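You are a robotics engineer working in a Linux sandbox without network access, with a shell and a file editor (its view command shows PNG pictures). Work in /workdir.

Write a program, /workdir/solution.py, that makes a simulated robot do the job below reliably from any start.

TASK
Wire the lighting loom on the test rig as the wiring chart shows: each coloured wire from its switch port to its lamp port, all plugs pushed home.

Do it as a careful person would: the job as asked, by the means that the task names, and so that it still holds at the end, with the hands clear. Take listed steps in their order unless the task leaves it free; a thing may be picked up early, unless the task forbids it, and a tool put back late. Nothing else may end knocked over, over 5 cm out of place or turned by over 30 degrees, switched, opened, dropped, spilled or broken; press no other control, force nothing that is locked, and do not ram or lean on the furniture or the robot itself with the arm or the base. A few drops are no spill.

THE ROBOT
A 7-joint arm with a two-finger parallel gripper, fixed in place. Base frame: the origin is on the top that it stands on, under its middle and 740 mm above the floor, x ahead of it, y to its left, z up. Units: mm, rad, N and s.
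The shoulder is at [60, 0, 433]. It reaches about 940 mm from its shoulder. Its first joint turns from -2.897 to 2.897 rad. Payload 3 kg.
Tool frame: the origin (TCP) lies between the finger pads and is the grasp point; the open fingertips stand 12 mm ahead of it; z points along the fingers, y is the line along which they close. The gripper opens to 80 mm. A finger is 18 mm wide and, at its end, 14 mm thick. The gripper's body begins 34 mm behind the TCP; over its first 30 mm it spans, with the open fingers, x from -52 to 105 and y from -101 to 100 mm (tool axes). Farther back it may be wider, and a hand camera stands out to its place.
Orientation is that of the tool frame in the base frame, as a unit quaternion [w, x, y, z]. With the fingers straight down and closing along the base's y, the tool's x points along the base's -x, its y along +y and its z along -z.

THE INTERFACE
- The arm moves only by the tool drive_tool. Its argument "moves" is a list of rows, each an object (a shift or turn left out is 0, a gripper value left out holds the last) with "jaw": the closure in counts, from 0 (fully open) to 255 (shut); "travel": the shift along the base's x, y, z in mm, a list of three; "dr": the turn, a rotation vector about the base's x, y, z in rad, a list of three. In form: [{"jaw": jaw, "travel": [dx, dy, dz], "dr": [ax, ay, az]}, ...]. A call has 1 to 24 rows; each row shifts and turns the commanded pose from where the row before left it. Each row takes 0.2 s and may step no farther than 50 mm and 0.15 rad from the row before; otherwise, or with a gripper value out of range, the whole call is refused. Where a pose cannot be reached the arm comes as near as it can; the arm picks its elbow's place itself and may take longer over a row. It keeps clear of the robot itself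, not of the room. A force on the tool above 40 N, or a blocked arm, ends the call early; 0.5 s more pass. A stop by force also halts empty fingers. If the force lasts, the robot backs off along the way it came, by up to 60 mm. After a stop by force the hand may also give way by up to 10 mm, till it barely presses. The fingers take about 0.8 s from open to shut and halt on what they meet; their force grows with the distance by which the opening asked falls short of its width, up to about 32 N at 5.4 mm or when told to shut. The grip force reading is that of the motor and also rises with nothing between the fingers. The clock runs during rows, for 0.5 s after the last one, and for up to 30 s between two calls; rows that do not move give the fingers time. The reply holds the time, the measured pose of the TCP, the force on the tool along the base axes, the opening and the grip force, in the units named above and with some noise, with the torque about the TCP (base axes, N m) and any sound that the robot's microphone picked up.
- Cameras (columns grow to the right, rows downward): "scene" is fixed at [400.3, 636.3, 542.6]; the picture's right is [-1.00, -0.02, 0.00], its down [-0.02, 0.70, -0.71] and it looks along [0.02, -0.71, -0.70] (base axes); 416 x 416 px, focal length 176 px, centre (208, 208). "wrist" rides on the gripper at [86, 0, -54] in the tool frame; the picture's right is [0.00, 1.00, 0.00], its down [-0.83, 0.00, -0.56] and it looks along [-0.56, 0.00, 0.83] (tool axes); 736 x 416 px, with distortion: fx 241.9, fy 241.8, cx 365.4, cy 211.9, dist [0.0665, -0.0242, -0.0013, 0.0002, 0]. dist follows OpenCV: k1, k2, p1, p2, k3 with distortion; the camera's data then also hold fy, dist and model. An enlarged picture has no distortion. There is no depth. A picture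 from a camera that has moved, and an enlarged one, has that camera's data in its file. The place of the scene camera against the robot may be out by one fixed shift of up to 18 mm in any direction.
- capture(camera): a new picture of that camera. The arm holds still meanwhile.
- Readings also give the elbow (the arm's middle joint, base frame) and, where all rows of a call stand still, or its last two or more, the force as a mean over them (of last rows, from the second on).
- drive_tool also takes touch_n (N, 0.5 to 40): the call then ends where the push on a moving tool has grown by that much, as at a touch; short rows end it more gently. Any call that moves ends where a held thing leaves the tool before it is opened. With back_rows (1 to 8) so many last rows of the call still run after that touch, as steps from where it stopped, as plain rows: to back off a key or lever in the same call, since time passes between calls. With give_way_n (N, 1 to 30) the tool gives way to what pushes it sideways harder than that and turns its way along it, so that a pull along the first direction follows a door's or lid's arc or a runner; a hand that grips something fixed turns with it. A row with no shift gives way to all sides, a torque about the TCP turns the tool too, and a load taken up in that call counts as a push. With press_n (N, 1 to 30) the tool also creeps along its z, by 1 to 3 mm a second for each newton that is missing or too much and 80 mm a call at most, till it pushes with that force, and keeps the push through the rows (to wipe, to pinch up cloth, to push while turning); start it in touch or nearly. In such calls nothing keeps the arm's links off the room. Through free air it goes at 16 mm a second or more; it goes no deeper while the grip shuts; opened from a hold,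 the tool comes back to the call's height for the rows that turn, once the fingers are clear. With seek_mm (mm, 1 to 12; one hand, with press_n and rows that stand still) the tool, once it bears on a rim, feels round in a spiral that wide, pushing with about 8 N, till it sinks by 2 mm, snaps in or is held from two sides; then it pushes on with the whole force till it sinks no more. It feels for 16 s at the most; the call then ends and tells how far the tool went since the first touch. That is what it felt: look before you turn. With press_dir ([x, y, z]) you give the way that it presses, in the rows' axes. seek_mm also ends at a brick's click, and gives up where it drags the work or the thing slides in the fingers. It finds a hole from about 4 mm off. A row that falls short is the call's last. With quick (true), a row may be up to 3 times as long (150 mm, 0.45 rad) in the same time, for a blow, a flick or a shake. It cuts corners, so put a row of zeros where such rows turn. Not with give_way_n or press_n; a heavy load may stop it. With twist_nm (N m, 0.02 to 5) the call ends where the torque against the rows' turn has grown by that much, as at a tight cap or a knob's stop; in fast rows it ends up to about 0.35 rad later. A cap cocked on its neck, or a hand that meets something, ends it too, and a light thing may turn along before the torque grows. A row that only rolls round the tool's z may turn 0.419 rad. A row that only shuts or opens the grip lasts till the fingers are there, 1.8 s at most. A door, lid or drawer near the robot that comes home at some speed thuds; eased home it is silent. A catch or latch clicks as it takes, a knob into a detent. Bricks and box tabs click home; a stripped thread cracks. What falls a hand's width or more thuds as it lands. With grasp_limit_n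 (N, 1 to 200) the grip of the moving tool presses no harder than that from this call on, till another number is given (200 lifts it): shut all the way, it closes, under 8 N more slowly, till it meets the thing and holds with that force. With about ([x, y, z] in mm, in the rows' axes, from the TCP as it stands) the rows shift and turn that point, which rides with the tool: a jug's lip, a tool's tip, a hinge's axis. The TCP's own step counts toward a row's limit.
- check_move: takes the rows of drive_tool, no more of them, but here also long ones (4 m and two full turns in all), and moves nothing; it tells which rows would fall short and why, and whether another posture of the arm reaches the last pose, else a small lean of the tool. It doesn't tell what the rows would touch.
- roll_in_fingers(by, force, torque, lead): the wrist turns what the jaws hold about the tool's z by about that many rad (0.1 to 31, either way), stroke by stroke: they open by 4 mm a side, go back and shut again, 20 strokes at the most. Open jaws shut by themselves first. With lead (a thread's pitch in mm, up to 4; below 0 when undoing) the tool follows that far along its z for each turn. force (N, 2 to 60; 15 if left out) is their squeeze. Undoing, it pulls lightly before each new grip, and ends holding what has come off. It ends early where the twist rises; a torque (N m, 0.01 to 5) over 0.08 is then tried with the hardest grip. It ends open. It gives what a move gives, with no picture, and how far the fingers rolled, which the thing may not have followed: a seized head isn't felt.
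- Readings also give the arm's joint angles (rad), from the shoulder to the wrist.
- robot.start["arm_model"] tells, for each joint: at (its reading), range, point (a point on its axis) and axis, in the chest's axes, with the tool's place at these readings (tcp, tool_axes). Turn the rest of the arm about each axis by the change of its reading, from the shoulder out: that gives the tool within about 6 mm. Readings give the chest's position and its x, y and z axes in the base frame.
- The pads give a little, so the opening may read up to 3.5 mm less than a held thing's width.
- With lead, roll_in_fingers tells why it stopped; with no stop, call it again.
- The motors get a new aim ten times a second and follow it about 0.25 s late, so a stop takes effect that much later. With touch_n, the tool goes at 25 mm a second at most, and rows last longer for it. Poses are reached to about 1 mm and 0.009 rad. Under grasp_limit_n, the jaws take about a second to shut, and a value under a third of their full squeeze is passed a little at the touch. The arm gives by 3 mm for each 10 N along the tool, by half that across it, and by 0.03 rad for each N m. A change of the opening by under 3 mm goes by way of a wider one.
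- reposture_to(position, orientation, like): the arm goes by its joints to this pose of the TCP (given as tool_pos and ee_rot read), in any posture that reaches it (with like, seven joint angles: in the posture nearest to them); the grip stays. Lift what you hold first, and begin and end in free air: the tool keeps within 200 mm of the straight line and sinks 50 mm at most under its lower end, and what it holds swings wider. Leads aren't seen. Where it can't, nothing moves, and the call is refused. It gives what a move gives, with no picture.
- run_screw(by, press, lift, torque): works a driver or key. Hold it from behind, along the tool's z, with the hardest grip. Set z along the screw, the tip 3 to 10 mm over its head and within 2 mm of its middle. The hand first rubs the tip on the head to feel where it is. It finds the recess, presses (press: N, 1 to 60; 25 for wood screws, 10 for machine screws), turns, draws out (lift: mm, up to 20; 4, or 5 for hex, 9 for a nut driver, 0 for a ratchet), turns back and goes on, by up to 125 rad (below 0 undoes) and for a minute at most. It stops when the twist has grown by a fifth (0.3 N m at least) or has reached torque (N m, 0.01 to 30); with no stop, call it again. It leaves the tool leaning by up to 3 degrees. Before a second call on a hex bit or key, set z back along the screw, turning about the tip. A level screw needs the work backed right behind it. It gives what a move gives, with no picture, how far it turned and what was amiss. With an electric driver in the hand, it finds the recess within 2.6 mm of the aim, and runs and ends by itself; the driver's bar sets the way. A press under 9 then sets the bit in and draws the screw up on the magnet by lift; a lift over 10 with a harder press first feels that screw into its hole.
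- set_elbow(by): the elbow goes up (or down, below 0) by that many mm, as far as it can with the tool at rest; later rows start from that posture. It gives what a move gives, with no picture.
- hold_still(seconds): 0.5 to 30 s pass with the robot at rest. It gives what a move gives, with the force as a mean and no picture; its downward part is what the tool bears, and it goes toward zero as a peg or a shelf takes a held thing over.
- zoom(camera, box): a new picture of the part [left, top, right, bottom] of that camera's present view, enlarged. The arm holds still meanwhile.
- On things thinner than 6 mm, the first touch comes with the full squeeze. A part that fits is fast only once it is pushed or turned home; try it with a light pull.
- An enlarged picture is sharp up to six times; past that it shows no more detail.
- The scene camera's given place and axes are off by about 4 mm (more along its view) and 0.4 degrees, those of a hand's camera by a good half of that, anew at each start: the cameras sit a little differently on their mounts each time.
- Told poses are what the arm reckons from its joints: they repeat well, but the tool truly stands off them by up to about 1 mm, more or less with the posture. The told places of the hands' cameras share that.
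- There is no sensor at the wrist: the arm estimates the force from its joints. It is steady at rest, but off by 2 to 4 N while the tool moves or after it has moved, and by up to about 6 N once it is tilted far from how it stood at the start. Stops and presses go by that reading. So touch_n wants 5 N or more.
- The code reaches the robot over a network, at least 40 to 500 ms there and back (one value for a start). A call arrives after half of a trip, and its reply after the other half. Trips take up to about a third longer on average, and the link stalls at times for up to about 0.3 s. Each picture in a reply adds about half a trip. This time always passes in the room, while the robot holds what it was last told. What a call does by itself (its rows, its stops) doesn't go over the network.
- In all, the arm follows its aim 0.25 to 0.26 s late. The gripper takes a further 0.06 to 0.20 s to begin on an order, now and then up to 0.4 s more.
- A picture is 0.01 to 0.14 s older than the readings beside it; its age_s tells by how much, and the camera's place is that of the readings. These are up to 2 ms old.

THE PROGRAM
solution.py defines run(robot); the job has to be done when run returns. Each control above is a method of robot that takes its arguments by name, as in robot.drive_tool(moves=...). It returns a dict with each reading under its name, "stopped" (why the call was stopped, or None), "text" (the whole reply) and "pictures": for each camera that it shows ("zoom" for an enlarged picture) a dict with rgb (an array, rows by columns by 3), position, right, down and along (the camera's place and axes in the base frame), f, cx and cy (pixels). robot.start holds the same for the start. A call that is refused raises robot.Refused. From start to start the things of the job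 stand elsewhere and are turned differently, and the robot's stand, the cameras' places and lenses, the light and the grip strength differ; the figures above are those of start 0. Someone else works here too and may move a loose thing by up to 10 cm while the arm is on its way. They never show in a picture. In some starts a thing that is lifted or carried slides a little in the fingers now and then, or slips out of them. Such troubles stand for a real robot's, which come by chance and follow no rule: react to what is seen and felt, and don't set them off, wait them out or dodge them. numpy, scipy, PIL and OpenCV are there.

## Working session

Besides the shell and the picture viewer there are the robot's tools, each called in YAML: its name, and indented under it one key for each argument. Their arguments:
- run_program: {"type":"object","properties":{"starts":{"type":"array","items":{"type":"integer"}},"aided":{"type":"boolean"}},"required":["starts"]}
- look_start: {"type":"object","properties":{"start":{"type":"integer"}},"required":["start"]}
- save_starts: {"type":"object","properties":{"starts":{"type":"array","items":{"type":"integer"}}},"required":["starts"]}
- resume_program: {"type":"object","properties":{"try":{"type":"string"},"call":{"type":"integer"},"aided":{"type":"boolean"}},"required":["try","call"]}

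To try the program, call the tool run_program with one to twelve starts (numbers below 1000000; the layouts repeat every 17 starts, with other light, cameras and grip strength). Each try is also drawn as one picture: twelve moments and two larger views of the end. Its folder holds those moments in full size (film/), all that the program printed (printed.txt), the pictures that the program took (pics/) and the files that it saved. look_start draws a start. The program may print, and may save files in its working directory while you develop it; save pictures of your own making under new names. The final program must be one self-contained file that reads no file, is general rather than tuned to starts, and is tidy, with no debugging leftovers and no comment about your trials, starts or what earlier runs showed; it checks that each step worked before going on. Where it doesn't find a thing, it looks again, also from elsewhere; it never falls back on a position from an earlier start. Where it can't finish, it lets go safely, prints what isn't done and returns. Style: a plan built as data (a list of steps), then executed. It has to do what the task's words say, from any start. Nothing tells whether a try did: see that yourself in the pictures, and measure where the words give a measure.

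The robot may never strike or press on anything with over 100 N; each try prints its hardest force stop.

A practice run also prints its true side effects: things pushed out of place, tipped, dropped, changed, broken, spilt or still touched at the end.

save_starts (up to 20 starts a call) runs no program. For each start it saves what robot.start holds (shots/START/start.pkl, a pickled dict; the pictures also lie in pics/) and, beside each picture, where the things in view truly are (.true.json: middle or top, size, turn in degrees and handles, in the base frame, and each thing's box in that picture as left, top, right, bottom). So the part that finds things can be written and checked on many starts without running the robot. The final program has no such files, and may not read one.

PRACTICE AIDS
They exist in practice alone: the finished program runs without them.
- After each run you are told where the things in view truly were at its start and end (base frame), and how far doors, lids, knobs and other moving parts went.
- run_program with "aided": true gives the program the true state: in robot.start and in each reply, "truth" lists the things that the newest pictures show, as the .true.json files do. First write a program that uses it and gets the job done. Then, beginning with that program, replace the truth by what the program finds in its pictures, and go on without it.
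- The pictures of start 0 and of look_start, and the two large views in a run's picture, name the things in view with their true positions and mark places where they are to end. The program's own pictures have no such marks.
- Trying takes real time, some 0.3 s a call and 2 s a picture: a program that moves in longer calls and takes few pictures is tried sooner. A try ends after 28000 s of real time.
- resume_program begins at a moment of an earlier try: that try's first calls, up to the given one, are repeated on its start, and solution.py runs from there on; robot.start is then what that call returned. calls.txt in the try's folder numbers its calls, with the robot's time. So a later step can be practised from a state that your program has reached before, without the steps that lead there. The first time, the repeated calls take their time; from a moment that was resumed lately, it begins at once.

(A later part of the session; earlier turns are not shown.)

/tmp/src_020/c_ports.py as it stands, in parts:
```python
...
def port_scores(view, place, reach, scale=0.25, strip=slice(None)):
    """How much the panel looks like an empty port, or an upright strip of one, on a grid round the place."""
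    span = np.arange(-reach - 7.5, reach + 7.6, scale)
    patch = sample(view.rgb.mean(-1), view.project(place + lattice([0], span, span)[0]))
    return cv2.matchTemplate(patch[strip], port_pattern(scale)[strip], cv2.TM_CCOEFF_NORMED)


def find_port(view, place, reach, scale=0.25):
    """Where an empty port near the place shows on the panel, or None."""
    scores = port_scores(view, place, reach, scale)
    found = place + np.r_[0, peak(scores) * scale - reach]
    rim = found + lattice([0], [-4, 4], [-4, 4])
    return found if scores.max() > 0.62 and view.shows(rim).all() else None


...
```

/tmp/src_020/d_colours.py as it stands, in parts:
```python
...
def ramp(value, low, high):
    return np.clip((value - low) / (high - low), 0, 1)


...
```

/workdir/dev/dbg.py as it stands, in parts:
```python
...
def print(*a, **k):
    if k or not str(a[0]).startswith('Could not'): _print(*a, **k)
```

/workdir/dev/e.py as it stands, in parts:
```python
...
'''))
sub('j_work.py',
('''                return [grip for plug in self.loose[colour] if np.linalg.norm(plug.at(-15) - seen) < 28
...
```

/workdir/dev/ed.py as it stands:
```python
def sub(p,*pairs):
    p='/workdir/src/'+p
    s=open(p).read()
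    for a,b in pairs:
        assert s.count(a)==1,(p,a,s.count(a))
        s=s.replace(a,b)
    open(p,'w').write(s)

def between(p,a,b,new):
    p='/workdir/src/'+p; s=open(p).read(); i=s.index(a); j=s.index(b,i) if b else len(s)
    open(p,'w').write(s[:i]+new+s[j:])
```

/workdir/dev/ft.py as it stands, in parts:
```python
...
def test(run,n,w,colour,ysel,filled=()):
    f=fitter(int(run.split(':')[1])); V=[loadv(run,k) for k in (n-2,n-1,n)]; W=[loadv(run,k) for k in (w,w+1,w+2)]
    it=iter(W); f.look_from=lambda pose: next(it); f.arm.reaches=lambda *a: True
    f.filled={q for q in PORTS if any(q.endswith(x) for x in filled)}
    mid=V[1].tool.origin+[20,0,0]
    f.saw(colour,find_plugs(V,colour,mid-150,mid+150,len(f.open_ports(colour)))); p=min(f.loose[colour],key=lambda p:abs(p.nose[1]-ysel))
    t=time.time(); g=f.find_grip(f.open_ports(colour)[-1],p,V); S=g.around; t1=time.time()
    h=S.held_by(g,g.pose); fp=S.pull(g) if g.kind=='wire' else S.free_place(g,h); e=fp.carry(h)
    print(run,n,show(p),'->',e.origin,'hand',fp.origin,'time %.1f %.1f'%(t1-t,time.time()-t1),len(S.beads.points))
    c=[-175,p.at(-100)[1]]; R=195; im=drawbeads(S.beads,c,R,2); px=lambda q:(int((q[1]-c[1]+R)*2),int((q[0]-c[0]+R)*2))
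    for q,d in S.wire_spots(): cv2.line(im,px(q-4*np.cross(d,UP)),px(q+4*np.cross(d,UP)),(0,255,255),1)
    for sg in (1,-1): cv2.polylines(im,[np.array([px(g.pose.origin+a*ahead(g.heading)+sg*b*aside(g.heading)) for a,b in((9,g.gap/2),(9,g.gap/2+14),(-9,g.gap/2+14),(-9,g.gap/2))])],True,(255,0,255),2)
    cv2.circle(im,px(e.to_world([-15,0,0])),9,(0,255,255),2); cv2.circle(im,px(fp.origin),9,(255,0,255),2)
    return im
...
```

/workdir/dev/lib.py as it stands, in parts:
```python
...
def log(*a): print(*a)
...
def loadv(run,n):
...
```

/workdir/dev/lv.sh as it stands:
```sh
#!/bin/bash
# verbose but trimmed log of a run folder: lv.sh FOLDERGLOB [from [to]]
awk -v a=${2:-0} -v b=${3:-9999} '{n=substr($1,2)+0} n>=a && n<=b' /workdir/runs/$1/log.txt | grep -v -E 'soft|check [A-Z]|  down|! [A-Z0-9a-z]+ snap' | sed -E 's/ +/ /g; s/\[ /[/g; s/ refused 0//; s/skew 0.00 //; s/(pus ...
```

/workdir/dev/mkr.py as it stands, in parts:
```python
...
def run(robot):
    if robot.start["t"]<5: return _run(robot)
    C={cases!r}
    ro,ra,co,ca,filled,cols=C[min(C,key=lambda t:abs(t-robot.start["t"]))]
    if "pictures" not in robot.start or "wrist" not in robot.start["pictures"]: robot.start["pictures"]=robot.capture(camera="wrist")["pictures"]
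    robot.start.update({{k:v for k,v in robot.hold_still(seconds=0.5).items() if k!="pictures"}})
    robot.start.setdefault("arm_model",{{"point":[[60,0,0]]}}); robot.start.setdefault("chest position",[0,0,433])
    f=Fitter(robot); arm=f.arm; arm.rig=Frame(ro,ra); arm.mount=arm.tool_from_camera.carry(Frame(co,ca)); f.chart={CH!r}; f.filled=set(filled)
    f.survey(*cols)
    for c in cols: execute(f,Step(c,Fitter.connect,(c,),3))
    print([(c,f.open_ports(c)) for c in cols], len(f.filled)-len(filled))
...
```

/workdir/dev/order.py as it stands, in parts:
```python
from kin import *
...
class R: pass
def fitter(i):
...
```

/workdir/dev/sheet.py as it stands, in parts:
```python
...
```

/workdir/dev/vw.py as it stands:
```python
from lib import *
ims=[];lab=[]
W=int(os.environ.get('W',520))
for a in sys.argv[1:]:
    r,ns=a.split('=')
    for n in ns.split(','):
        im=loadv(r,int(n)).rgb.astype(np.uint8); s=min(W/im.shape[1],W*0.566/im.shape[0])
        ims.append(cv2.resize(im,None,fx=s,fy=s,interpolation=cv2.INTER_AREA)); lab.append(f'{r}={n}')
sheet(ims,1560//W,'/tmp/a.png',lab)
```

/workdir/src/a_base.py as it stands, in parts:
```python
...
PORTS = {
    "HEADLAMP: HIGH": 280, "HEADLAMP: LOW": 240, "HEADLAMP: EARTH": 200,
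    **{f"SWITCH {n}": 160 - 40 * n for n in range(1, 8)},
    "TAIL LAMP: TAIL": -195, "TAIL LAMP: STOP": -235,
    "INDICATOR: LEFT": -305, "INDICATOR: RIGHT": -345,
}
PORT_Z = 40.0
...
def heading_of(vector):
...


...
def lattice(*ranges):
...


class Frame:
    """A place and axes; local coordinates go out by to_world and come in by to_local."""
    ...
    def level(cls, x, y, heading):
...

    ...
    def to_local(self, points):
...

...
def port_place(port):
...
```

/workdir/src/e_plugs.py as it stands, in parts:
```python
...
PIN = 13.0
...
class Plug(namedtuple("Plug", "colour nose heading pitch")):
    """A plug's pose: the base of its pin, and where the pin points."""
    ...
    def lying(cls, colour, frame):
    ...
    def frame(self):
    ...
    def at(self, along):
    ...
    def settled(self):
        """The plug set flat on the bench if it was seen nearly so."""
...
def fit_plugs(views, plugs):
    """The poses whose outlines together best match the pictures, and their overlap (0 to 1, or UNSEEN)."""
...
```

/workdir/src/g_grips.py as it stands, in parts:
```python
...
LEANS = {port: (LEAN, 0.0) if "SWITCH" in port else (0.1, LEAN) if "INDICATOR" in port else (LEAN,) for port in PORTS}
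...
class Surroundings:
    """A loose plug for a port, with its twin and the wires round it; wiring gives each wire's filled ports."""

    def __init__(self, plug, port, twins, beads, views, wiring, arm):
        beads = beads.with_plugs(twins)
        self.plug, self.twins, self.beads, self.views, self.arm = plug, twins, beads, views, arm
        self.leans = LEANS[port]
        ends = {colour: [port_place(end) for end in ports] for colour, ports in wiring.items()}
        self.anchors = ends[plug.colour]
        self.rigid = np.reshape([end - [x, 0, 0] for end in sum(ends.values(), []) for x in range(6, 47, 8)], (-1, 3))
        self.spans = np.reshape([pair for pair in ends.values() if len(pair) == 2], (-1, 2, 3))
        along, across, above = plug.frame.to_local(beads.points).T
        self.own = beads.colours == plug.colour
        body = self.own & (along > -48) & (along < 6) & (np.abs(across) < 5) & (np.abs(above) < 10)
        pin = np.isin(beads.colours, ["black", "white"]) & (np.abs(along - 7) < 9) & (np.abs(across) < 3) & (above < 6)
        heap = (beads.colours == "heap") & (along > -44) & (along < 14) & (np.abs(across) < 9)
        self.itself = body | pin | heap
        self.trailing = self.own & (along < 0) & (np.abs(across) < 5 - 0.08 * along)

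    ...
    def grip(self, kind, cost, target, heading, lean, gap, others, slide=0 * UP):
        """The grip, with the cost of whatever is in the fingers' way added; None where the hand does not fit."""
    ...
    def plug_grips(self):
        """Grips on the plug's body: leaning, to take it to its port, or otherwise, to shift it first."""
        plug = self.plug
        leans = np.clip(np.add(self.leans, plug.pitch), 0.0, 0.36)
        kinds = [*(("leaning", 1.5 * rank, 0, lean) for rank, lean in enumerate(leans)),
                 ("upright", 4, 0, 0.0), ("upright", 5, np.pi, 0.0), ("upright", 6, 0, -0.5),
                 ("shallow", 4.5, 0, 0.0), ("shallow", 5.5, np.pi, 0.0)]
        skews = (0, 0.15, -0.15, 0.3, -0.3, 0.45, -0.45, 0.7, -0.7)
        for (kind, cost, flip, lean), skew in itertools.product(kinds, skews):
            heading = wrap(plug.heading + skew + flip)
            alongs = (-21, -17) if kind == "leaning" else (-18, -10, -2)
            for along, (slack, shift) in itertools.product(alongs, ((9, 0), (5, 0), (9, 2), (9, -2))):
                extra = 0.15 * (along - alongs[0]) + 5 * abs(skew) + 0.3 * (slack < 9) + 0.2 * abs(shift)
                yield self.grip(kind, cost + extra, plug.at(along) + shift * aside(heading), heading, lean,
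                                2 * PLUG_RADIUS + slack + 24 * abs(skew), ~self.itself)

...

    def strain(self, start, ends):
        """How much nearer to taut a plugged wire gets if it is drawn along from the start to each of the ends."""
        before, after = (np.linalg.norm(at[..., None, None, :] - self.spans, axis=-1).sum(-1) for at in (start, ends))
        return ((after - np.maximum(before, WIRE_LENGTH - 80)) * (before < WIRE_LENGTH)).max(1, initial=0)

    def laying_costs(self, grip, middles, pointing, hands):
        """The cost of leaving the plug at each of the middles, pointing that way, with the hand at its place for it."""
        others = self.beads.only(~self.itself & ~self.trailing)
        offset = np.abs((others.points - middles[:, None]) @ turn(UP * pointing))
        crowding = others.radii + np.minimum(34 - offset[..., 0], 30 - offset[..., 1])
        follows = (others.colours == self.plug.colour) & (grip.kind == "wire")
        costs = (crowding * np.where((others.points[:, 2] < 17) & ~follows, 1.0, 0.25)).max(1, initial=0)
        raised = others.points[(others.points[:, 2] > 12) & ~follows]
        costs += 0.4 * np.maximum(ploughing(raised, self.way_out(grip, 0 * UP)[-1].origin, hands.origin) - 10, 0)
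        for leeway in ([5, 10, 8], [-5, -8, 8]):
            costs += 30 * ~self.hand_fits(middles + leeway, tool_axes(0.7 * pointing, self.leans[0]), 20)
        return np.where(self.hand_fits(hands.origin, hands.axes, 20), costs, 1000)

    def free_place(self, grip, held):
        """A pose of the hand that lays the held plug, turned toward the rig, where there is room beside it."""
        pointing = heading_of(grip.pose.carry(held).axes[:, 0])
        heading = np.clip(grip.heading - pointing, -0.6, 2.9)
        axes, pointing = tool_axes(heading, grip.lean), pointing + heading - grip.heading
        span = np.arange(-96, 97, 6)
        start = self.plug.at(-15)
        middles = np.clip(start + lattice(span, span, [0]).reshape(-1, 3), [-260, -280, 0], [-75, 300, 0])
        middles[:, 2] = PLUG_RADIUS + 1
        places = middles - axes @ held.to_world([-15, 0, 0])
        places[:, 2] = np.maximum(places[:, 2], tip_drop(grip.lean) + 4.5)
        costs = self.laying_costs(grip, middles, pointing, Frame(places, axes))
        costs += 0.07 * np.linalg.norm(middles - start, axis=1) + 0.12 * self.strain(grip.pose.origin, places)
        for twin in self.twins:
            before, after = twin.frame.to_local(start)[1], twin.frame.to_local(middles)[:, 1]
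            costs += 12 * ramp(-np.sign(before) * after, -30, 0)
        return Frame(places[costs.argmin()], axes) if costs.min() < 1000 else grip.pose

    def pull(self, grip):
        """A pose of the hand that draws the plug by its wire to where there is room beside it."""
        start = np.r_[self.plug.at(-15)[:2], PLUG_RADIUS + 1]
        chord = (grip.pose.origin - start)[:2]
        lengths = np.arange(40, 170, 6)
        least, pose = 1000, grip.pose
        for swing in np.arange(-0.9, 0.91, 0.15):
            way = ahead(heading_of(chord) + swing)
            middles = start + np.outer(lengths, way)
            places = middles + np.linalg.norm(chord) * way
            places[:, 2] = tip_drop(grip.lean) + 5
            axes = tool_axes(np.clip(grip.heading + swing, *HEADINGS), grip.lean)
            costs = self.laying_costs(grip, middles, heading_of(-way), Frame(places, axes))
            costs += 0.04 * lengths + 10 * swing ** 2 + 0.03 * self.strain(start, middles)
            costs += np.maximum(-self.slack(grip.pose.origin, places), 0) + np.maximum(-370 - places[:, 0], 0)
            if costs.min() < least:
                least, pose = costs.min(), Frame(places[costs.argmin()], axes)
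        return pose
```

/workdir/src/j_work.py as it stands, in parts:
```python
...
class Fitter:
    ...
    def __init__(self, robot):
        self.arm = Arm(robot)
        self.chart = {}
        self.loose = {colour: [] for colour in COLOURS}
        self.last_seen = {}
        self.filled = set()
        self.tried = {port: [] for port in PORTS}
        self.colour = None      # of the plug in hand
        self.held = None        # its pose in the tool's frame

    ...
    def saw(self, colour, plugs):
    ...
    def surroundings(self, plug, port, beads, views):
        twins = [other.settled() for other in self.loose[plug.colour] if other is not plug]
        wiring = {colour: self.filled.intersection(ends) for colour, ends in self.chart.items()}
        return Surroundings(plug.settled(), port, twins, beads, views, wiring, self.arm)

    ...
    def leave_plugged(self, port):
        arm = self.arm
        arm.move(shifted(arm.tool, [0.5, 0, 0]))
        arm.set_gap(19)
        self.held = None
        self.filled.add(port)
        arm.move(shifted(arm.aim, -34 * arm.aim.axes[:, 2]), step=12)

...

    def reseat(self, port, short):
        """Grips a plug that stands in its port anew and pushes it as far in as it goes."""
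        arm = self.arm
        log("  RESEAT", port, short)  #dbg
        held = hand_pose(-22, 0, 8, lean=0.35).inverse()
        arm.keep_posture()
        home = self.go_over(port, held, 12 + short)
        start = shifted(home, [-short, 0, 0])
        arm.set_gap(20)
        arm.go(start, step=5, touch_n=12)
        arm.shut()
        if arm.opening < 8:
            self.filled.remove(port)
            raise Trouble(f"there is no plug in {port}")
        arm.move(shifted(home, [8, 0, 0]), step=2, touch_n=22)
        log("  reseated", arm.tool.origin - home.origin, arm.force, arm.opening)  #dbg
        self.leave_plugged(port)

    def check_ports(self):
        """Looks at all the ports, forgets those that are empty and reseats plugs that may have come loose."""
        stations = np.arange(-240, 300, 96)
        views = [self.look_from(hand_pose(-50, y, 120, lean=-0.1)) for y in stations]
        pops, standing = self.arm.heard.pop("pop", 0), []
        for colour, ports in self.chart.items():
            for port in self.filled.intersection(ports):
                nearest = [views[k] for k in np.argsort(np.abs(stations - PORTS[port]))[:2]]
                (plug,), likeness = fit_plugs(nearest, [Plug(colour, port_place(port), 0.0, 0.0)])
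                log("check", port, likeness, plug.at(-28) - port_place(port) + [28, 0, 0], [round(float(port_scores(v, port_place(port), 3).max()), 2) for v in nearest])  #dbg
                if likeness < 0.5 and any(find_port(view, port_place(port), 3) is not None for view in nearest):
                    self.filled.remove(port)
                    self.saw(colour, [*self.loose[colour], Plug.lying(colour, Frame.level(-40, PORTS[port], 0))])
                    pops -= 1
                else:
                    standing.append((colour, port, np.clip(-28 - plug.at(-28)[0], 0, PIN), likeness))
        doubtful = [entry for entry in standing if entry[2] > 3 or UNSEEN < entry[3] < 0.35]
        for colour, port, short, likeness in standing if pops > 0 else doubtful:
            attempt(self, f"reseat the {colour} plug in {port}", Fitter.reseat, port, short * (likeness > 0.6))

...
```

```bash
cd /workdir; dev/lv.sh '022*'
```

```text
[5] survey yel(-79,-39,7.7 h-9 p-0.07) yel(-70,-30,7.7 h-10 p-0.07)
[5] ===== yellow
[8] inspect yel(-69,-30,7.6 h-10 p-0.07) yel(-78,-38,9.0 h-8 p-0.04)
[11] grip wire cost 8.4 [-121.9 -12.7 6.8] skew 0.03 lean 0.00 12 None 
[12] shut 3.0
[12] LAID yel(-174,-26,5.5 h-10 p0.00) [-296.5 -17.1 16.4]
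[15] inspect yel(-179,-20,6.9 h12 p0.02) yel(-81,-36,7.8 h-24 p-0.15)
[15] grip leaning cost 0.0 [-21 -0 9.8] lean 0.30 20.0 None 
[16] shut 10.1
[16] to SWITCH 3
[17] pushed True
[17] ===== yellow
[20] inspect yel(-104,-58,8.7 h-76 p-0.14)
[23] grip upright cost 7.3 [-11.1 -2 7.4] skew 3.14 lean 0.00 20.0 [0 -4 0] 
[24] recheck 0.87 1.78 0.08
[24] shut 10.3
[24] ! None pop [-186.6 -40 28.2] [0.9 -2.8 3 ]
[24] LAID yel(-179,-41,5.5 h-14 p0.00) [-188.3 -38.1 16.8]
[27] inspect yel(-176,-68,6.0 h-78 p0.02)
[27] grip leaning cost 2.1 [-17 0 9.8] skew 0.30 lean 0.30 27.2 None 
[28] shut 10.3
[28] to TAIL LAMP: TAIL
[29] pushed True
```

```bash
cd /workdir/dev; python3 vw.py 22:53=11,14,19,23,24,26
```

```text
(no output)
```

View /tmp/a.png

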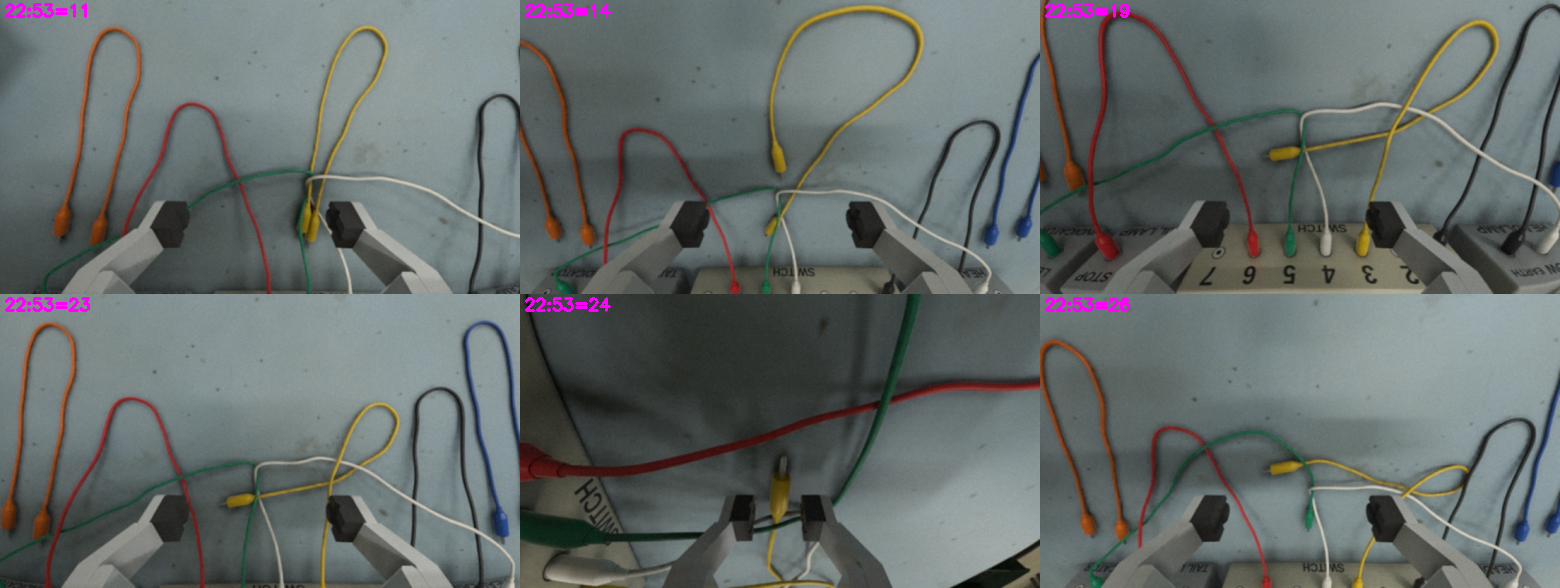

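```bash
cd /workdir/dev; python3 - <<'P'
from ed import sub,between
between('g_grips.py','    def strain(self','    def laying_costs','')
sub('g_grips.py',('''        self.leans = LEANS[port]
        ends = {colour: [port_place(end) for end in ports] for colour, ports in wiring.items()}
        self.anchors = ends[plug.colour]
        self.rigid = np.reshape([end - [x, 0, 0] for end in sum(ends.values(), []) for x in range(6, 47, 8)], (-1, 3))
        self.spans = np.reshape([pair for pair in ends.values() if len(pair) == 2], (-1, 2, 3))
''','''        self.goal, self.leans = port_place(port) - [60, 0, PORT_Z], LEANS[port]
        self.anchors = [port_place(end) for end, colour in filled.items() if colour == plug.colour]
        self.rigid = lattice(np.arange(-46, 0, 8), [PORTS[end] for end in filled], [PORT_Z]).reshape(-1, 3)
'''),
("wiring gives each wire's filled ports.","filled gives the colour in each filled port."),
("beads, views, wiring, arm):","beads, views, filled, arm):"),
("np.minimum(34 - offset[..., 0], 30 - offset[..., 1])","np.minimum(32 - offset[..., 0], 27 - offset[..., 1])"),
('''        costs += 0.07 * np.linalg.norm(middles - start, axis=1) + 0.12 * self.strain(grip.pose.origin, places)
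        for twin in self.twins:
            before, after = twin.frame.to_local(start)[1], twin.frame.to_local(middles)[:, 1]
            costs += 12 * ramp(-np.sign(before) * after, -30, 0)
''','''        costs += 0.07 * np.linalg.norm(middles - start, axis=1) + 0.05 * np.linalg.norm(middles - self.goal, axis=1)
        costs += 0.2 * np.maximum(start[0] - middles[:, 0], 0)
'''),
("span = np.arange(-96, 97, 6)","span = np.arange(-120, 121, 5)"),
("lattice(span, span, [0]).reshape(-1, 3), [-260","lattice(span[12:], span, [0]).reshape(-1, 3), [-260"),
("turned toward the rig, where there is room beside it.","turned toward the rig, in a free spot on its way."),
(" + 0.03 * self.strain(start, middles)",""),
('''("upright", 5, np.pi, 0.0), ("upright", 6, 0, -0.5),''','''("upright", 7, np.pi, 0.0), ("upright", 5.5, 0, -0.5),'''),
('''("shallow", 5.5, np.pi, 0.0)''','''("shallow", 7.5, np.pi, 0.0)'''))
sub('j_work.py',('''        wiring = {colour: self.filled.intersection(ends) for colour, ends in self.chart.items()}
        return Surroundings(plug.settled(), port, twins, beads, views, wiring, self.arm)''','''        return Surroundings(plug.settled(), port, twins, beads, views, self.filled, self.arm)'''),
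("        self.filled = set()\n","        self.filled = {}\n"),
("self.filled.add(port)","self.filled.setdefault(port, self.colour)"),
("""        if arm.opening < 8:
            self.filled.remove(port)""","""        if arm.opening < 8:
            self.fell_out(port)"""),
("""    def reseat(self""","""    def fell_out(self, port):
        colour = self.filled.pop(port)
        self.saw(colour, [*self.loose[colour], Plug.lying(colour, Frame.level(-50, PORTS[port], 0))])

    def reseat(self"""))
between('j_work.py','        for colour, ports in self.chart.items():\n            for port in self.filled','        doubtful =','''        for port, colour in sorted(self.filled.items(), key=lambda entry: -PORTS[entry[0]]):
            nearest = [views[k] for k in np.argsort(np.abs(stations - PORTS[port]))[:2]]
            (plug,), likeness = fit_plugs(nearest, [Plug(colour, port_place(port), 0.0, 0.0)])
            log("check", port, likeness, plug.at(-28) - port_place(port) + [28, 0, 0], [round(float(port_scores(v, port_place(port), 3).max()), 2) for v in nearest])  #dbg
            if likeness < 0.5 and any(find_port(view, port_place(port), 3) is not None for view in nearest):
                self.fell_out(port)
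                pops -= 1
            else:
                standing.append((colour, port, np.clip(-28 - plug.at(-28)[0], 0, PIN), likeness))
''')
P
sed -i 's/f.filled=set(filled)/f.filled={{p:c for c in f.chart for p in f.chart[c] if p in filled}}/' mkr.py; sed -i 's/f.filled={q for q in PORTS if any/f.filled={q:c for c in CH for q in CH[c] if any/' ft.py
python3 ft.py 22:53,20,21,yellow,-58,1,EARTH,4,LOW,5,LEFT,6,STOP,3; python3 mkr.py 20:53=61:yellow 20:54=109:red 20:59=48:yellow 20:52=57:green+yellow >/dev/null
```

```text
grip upright cost 7.5 [-11.04   0.     7.43] skew 0.30 lean 0.00 27.2 [-4. -4.  0.] refused 0 
22:53 20 yel(-104,-58,8.7 h-76 p-0.14) -> [-93.09 -63.82   7.62] hand [-102.99  -63.82   16.5 ] time 7.7 0.2 1699
```

resume_program:
  try: "runs/020_start52"
  call: 223

```text
start 52: the program ran to its end; ended at 883 s after 313 calls; force stops 1, the hardest at 96 N; side effects: none; picture: runs/023_start52/film.png
truly, at the start (base frame, mm): blue wire middle [519.0, 564.0, 4.0]; blue bullet plug middle [651.0, 536.0, 6.0], turned -109.0 degrees; blue bullet plug middle [636.0, 498.0, 6.0], turned -112.0 degrees; black wire middle [480.0, 532.0, 3.0]; black bullet plug middle [586.0, 454.0, 6.0], turned -132.0 degrees; black bullet plug middle [561.0, 423.0, 6.0], turned -135.0 degrees; white wire middle [539.0, 496.0, 2.0]; white bullet plug middle [641.0, 410.0, 6.0], turned -136.0 degrees; white bullet plug middle [611.0, 380.0, 6.0], turned -138.0 degrees; yellow wire middle [367.0, 383.0, 3.0]; yellow bullet plug middle [489.0, 329.0, 6.0], turned -119.0 degrees; yellow bullet plug middle [468.0, 294.0, 6.0], turned -126.0 degrees; green wire middle [327.0, 333.0, 3.0]; green bullet plug middle [429.0, 250.0, 6.0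], turned -131.0 degrees; green bullet plug middle [404.0, 221.0, 6.0], turned -139.0 degrees; red wire middle [262.0, 215.0, 2.0]
truly, at the end (base frame, mm): blue wire middle [519.0, 564.0, 4.0]; blue bullet plug middle [651.0, 536.0, 6.0], turned -109.0 degrees; blue bullet plug middle [636.0, 498.0, 6.0], turned -112.0 degrees; black wire middle [480.0, 533.0, 3.0]; black bullet plug middle [586.0, 454.0, 6.0], turned -132.0 degrees; black bullet plug middle [561.0, 423.0, 6.0], turned -135.0 degrees; white wire middle [539.0, 496.0, 2.0]; white bullet plug middle [641.0, 410.0, 6.0], turned -136.0 degrees; white bullet plug middle [611.0, 380.0, 6.0], turned -138.0 degrees; yellow wire middle [422.0, 282.0, 18.0]; yellow bullet plug middle [588.0, 282.0, 40.0], turned -135.0 degrees; yellow bullet plug middle [421.0, 117.0, 40.0], turned -135.0 degrees; green wire middle [382.0, 184.0, 22.0]; green bullet plug middle [531.0, 225.0, 40.0], turned 45.0 degrees; red wire middle [351.0, 184.0, 18.0]; red bullet plug middle [437.0, 135.0, 19.0], turned -91.0 degrees
[('green', []), ('yellow', [])] 3
```

resume_program:
  try: "runs/020_start59"
  call: 191

```text
start 59: the program ran to its end; ended at 369 s after 79 calls; force stops 0; side effects: none; picture: runs/024_start59/film.png
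truly, at the start (base frame, mm): blue wire middle [694.0, 461.0, 2.0]; blue bullet plug middle [757.0, 342.0, 6.0], turned -161.0 degrees; blue bullet plug middle [717.0, 328.0, 6.0], turned -161.0 degrees; black wire middle [541.0, 377.0, 3.0]; black bullet plug middle [658.0, 310.0, 6.0], turned -130.0 degrees; black bullet plug middle [632.0, 277.0, 6.0], turned -131.0 degrees; white wire middle [608.0, 330.0, 3.0]; white bullet plug middle [695.0, 229.0, 6.0], turned -145.0 degrees; white bullet plug middle [660.0, 205.0, 6.0], turned -145.0 degrees; yellow wire middle [433.0, 180.0, 3.0]; yellow bullet plug middle [571.0, 164.0, 6.0], turned -102.0 degrees; yellow bullet plug middle [550.0, 128.0, 6.0], turned -107.0 degrees; green wire middle [346.0, 148.0, 4.0]; green bullet plug middle [459.0, 120.0, 6.0], turned -123.0 degrees; green bullet plug middle [478.0, 86.0, 6.0], turned -113.0 degrees; red wire middle [358.0, 102.0, 2.0]
truly, at the end (base frame, mm): blue wire middle [694.0, 461.0, 2.0]; blue bullet plug middle [757.0, 342.0, 6.0], turned -161.0 degrees; blue bullet plug middle [717.0, 328.0, 6.0], turned -161.0 degrees; black wire middle [541.0, 377.0, 3.0]; black bullet plug middle [658.0, 310.0, 6.0], turned -130.0 degrees; black bullet plug middle [632.0, 277.0, 6.0], turned -131.0 degrees; white wire middle [608.0, 330.0, 3.0]; white bullet plug middle [695.0, 229.0, 6.0], turned -145.0 degrees; white bullet plug middle [660.0, 205.0, 6.0], turned -145.0 degrees; yellow wire middle [500.0, 122.0, 6.0]; yellow bullet plug middle [603.0, 182.0, 6.0], turned -94.0 degrees; yellow bullet plug middle [644.0, 133.0, 6.0], turned -80.0 degrees; green wire middle [445.0, 45.0, 23.0]; green bullet plug middle [602.0, 84.0, 40.0], turned -135.0 degrees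; red wire middle [430.0, 89.0, 15.0]; red bullet plug middle [574.0, 55.0, 40.0], turned -135.0 degrees
[('yellow', ['SWITCH 3', 'TAIL LAMP: TAIL'])] 0
```

resume_program:
  try: "runs/020_start54"
  call: 472

```text
start 54: the program ran to its end; ended at 944 s after 125 calls; force stops 0; side effects: none; picture: runs/025_start54/film.png
truly, at the start (base frame, mm): blue wire middle [757.0, -128.0, 2.0]; blue bullet plug middle [832.0, -240.0, 6.0], turned -155.0 degrees; blue bullet plug middle [794.0, -258.0, 6.0], turned -155.0 degrees; black wire middle [671.0, -154.0, 3.0]; black bullet plug middle [724.0, -276.0, 6.0], turned -165.0 degrees; black bullet plug middle [685.0, -289.0, 6.0], turned -172.0 degrees; white wire middle [629.0, -133.0, 3.0]; white bullet plug middle [639.0, -266.0, 6.0], turned -176.0 degrees; white bullet plug middle [598.0, -264.0, 6.0], turned 178.0 degrees; yellow wire middle [487.0, -132.0, 2.0]; yellow bullet plug middle [508.0, -249.0, 6.0], turned -155.0 degrees; yellow bullet plug middle [470.0, -267.0, 6.0], turned -155.0 degrees; green wire middle [441.0, -109.0, 5.0]; green bullet plug middle [422.0, -219.0, 7.0], turned 8.0 degrees; green bullet plug middle [383.0, -241.0, 6.0], turned -29.0 degrees; red wire middle [472.0, -25.0, 2.0]
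truly, at the end (base frame, mm): blue bullet plug middle [605.0, -316.0, 40.0], turned 180.0 degrees; white wire middle [638.0, -206.0, 17.0]; white bullet plug middle [525.0, -316.0, 40.0], turned 180.0 degrees; yellow wire middle [452.0, -202.0, 16.0]; yellow bullet plug middle [565.0, -316.0, 40.0], turned -180.0 degrees; yellow bullet plug middle [330.0, -316.0, 40.0], turned 180.0 degrees; green wire middle [372.0, -240.0, 21.0]; green bullet plug middle [485.0, -316.0, 40.0], turned 0.0 degrees; green bullet plug middle [220.0, -316.0, 40.0], turned -1.0 degrees; red wire middle [407.0, -182.0, 11.0]; red bullet plug middle [445.0, -316.0, 40.0], turned 180.0 degrees; red bullet plug middle [292.0, -237.0, 14.0], turned 179.0 degrees; orange wire middle [275.0, -113.0, 2.0]; orange bullet plug middle [282.0, -247.0, 6.0], turned 174.0 degrees; orange bullet plug middle [243.0, -244.0, 6.0], turned 175.0 degrees; wiring chart middle [490.0, -487.0, 188.0], turned 179.0 degrees
[('red', ['TAIL LAMP: STOP'])] 0
```

```bash
cd /workdir; for r in 023 024 025; do echo "# $r"; dev/lv.sh "$r*" | grep -v -E 'shut 10|=====|survey'; done
```

```text
# 023
[8] inspect gre(-50,-50,5.8 h51 p-0.06) gre(-61,-46,5.0 h53 p-0.04)
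[11] grip wire cost 10.2 [-234.8 -36.7 6.8] skew 1.42 lean 0.00 12 None 
[12] ! TOUCH11 None [-175 -254.5 12.6] [1.5 0.1 0.2]
[12] shut 3.1
[12] LAID gre(-71,-49,5.5 h46 p0.00) [-206.7 -244 28.4]
[12] ! FORCE8 96N None [-37.2 -201.5 42.3] [0.1 -0 -1.9]
[15] inspect gre(-60,-61,6.1 h54 p-0.06) gre(-69,-56,5.2 h52 p-0.01)
[18] grip wire cost 9.9 [-204.9 -38.9 6.8] skew 0.17 lean 0.00 12 None 
[19] shut 2.9
[19] LAID gre(-136,-103,5.5 h17 p0.00) [-319.6 -201.2 16.8]
[22] inspect gre(-104,-101,11.4 h58 p-0.35) gre(-209,-197,21.3 h-153 p0.08)
[25] inspect gre(-105,-101,11.4 h60 p-0.29) gre(-110,-115,11.8 h56 p0.14)
[28] grip wire cost 23.5 [-211.8 85.3 -55.9] skew 1.70 lean 0.00 25.5 [4 -12 0] refused 5 
[29] shut 1.4
[29] LAID gre(-146,-120,5.5 h43 p0.00) [-364.9 -204.5 17.7]
[29] STRAIGHTEN [1 0.7 0.4 2.2 2.4 -0.4 0.7]
[32] inspect gre(-137,-199,7.1 h-4 p-0.10) gre(-136,-137,8.8 h48 p-0.12)
[35] inspect gre(-137,-199,6.8 h-3 p-0.09) gre(-135,-136,7.4 h48 p-0.07)
[38] grip wire cost 9.0 [-161.2 15.5 -7.7] skew 0.26 lean 0.00 12 None 
[39] shut 3.1
[39] LAID gre(-158,-212,5.5 h16 p0.00) [-317.5 -241.8 26.8]
[39] TROUBLE green no good grip was had on the green plug
[42] inspect gre(-149,-201,7.6 h10 p-0.14) gre(-145,-145,9.3 h54 p-0.03)
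[45] grip shallow cost 9.0 [-19.4 -0 10.4] lean 0.00 20.0 [0 -8 0] 
[46] recheck 0.82 4.29 0.01
[46] TROUBLE green a finger came down on something
[49] inspect gre(-139,-194,6.5 h11 p-0.06) gre(-140,-143,9.3 h50 p-0.02)
[52] grip upright cost 9.5 [10 0 7.7] lean 0.00 17.0 None SLIDE
[55] regrip 0.91 2.07 gre(-101,-193,3.0 h2 p-0.31)
[55] to INDICATOR: LEFT
[55] roll -0.1 [0.8 0.5 -0.1 2.7 2 -0.1 -0.4]
[56] pushed True
[59] inspect gre(-152,-136,8.2 h84 p-0.04)
[62] grip upright cost 10.3 [26 -0 7.7] lean 0.00 17.0 None SLIDE
[65] regrip 0.92 -0.49 gre(-129,-100,2.8 h8 p-0.21)
[65] to SWITCH 5
[66] pushed True
[69] inspect yel(-116,-3,6.2 h56 p0.03) yel(-83,-73,7.0 h61 p0.03)
[69] grip leaning cost 0.0 [-21 -0 9.8] lean 0.30 20.0 None 
[70] to SWITCH 3
[71] pushed True
[74] inspect yel(-59,-84,6.0 h-12 p0.02)
[77] grip leaning cost 7.1 [-21 0 9.8] skew 0.45 lean 0.30 30.8 [-32 16 0] 
[78] ! None pop [-110.9 -63.2 29.9] [1.8 0.1 -1.3]
[78] to TAIL LAMP: TAIL
[79] no snap [-0.7 -1.2 -0.6] [-18 -8.4 1.7]
[79] pushed True
# 024
[8] inspect yel(-12,18,6.3 h58 p0.05) yel(-71,32,6.3 h25 p-0.01)
[11] grip wire cost 26.6 [-191.5 -5.3 6.8] skew 0.08 lean 0.00 12 [-28 4 0] 
[12] ! TOUCH5 None [-110.9 -146.5 15.7] [-0.3 1.3 2.3]
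[12] TROUBLE yellow a finger came down on something
[15] inspect yel(-10,24,5.8 h55 p0.05) yel(-71,35,6.3 h41 p-0.00)
[18] grip wire cost 11.3 [-235 29.5 6.8] skew 0.73 lean 0.00 12 [0 4 0] 
[19] ! TOUCH7 None [-170 -150.7 15.4] [-0.4 1.3 1.6]
[19] TROUBLE yellow a finger came down on something
[22] inspect yel(-10,29,5.5 h57 p0.08) yel(-71,35,5.8 h41 p0.01)
[25] grip wire cost 18.8 [-81.2 0.8 9.2] skew 0.83 lean 0.35 25.5 [-12 16 0] 
[26] shut 0.7
[26] TROUBLE yellow the fingers missed the yellow plug
# 025
[8] inspect red(-113,-168,6.0 h-50 p0.02)
[11] grip shallow cost 8.7 [-18 0 10.8] lean 0.00 16.0 [-12 -8 0] 
[12] recheck -1.0 1.21 0.02
[12] ! TOUCH4 None [-124.4 -153.2 23.5] [-1.8 -0.2 1.7]
[12] TROUBLE red a finger came down on something
[15] inspect red(-96,-167,6.2 h-45 p0.00)
[18] grip shallow cost 9.1 [-18 0 10.8] lean 0.00 16.0 [0 -20 0] 
[19] recheck -1.0 4.7 0.1
[19] ! TOUCH5 None [-108.7 -154.3 22.5] [-2.3 -1.8 1.7]
[19] TROUBLE red a finger came down on something
[22] inspect red(-131,-175,6.4 h-74 p0.01)
[25] grip wire cost 9.6 [-165.1 -38 6.8] skew 3.14 lean 0.00 12 None 
[26] shut 1.6
[26] LAID red(-146,-82,5.5 h-100 p0.00) [-155.5 87.5 16.6]
[29] inspect red(-131,-95,11.0 h-73 p-0.21)
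[29] grip leaning cost 5.9 [-18 -1.9 7.5] skew 0.30 lean 0.09 27.2 [-8 8 0] 
[30] to TAIL LAMP: STOP
[30] roll -0.1 [-0.1 0.6 -0.5 2.8 0.1 -0.3 1 ]
[31] ! TOUCH7 None [-34.3 -234.4 48.5] [-3 -0.4 -0.2]
[31] no snap [-16.2 -0.2 0.3] [-3 -0.4 -0.2]
[31] ! stopped in row 3: it sank and bears again, or is held from two sides; the commanded pose is now the measured one None [-24.
[31] pushed False [-6.1 -0.8 -1.4] [-1.8 -0.9 1 ] 10.2
[31] SHAKE
[31] roll -0.1 [-0.1 0.6 -0.4 2.8 0.2 -0.3 0.8]
[32] ! TOUCH7 None [-34.2 -234 48.4] [-3.5 -1.3 0.7]
[32] no snap [-16.1 0.2 0.2] [-3.5 -1.3 0.7]
[32] ! stopped in row 3: it sank and bears again, or is held from two sides; the commanded pose is now the measured one None [-24.
[32] pushed False [-6.2 -1 -1.2] [-2.1 -1.3 -2 ] 10.2
[32] TROUBLE red the plug did not snap home
[32] ! TOUCH7 None [-99.4 -234.2 23.8] [-1.1 -0 0.5]
[32] LAID red(-84,-234,5.5 h0 p0.00) [-100.5 -234.4 23.7]
```

```bash
cd /workdir/dev; python3 ft.py 23:52,8,9,green,-50,6,STOP,7,RIGHT; python3 - <<'P'
from lib import *
for r,ns in (('20:55',(99,101,102,112,115,125,128)),('18:25',(98,101)),('23:52',(12,13))):
    for n in ns:
        t=loadv(r,n).tool; print(r,n,t.origin,'heading %.2f'%(heading_of(t.axes[:,1])-np.pi/2),t.axes[:,2])
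P
sed -n '1,400p' ../runs/023_start52/calls.txt | awk '$1>250 && $1<275' | tr '\n' ';'; ls ../runs/023_start52/film; python3 vw.py 23:52=10,12,14 24:59=10,12,19 25:54=12,29,31
```

```text
grip wire cost 10.1 [-233.28  -40.04    6.8 ] skew 0.88 lean 0.00 12 None refused 0 
23:52 8 gre(-50,-50,5.9 h51 p-0.06) -> [-133.84 -103.34   10.2 ] hand [-345.17 -209.93   17.  ] time 5.7 0.0 2751
20:55 99 [ -69.52 -295.14  105.21] heading 0.00 [-0.15  0.   -0.99]
20:55 101 [ -69.03 -175.24  104.7 ] heading -0.00 [-0.15  0.   -0.99]
20:55 102 [ -68.95 -294.89  104.46] heading -0.00 [-0.15  0.   -0.99]
20:55 112 [ -57.17 -294.72  104.82] heading -0.00 [-0.15 -0.   -0.99]
20:55 115 [ -41.6  -295.32  105.29] heading 0.00 [-0.15  0.   -0.99]
20:55 125 [ -74.68 -294.72  104.8 ] heading 0.00 [-0.15  0.   -0.99]
20:55 128 [ -74.37 -293.86  104.97] heading -0.00 [-0.15  0.   -0.99]
18:25 98 [ -33.6  -295.28  104.93] heading -0.00 [-0.14  0.   -0.99]
18:25 101 [ -33.81 -294.85  105.64] heading 0.00 [-0.15 -0.   -0.99]
23:52 12 [-175.21 -253.59   23.82] heading -0.50 [ 0. -0. -1.]
23:52 13 [ -38.91 -201.12   41.96] heading 0.04 [-0.1   0.   -0.99]
251 399.1 s drive_tool;252 400.4 s drive_tool;253 401.3 s drive_tool;254 402.8 s drive_tool;255 404.6 s drive_tool;256 405.5 s drive_tool;257 411.0 s drive_tool;258 416.5 s drive_tool;259 422.0 s drive_tool;260 427.3 s drive_tool;261 428.6 s drive_tool;262 429.5 s drive_tool;263 431.8 s drive_tool;264 432.0 s capture;265 433.4 s drive_tool;266 435.6 s drive_tool;267 435.8 s capture;268 437.6 s drive_tool;269 437.8 s capture;270 443.2 s drive_tool;271 443.4 s capture;272 445.2 s drive_tool;273 445.4 s capture;274 447.3 s drive_tool;00_0s.png
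01_34s.png
02_69s.png
03_105s.png
04_151s.png
05_212s.png
06_266s.png
07_374s.png
08_526s.png
09_687s.png
10_764s.png
11_883s.png
```

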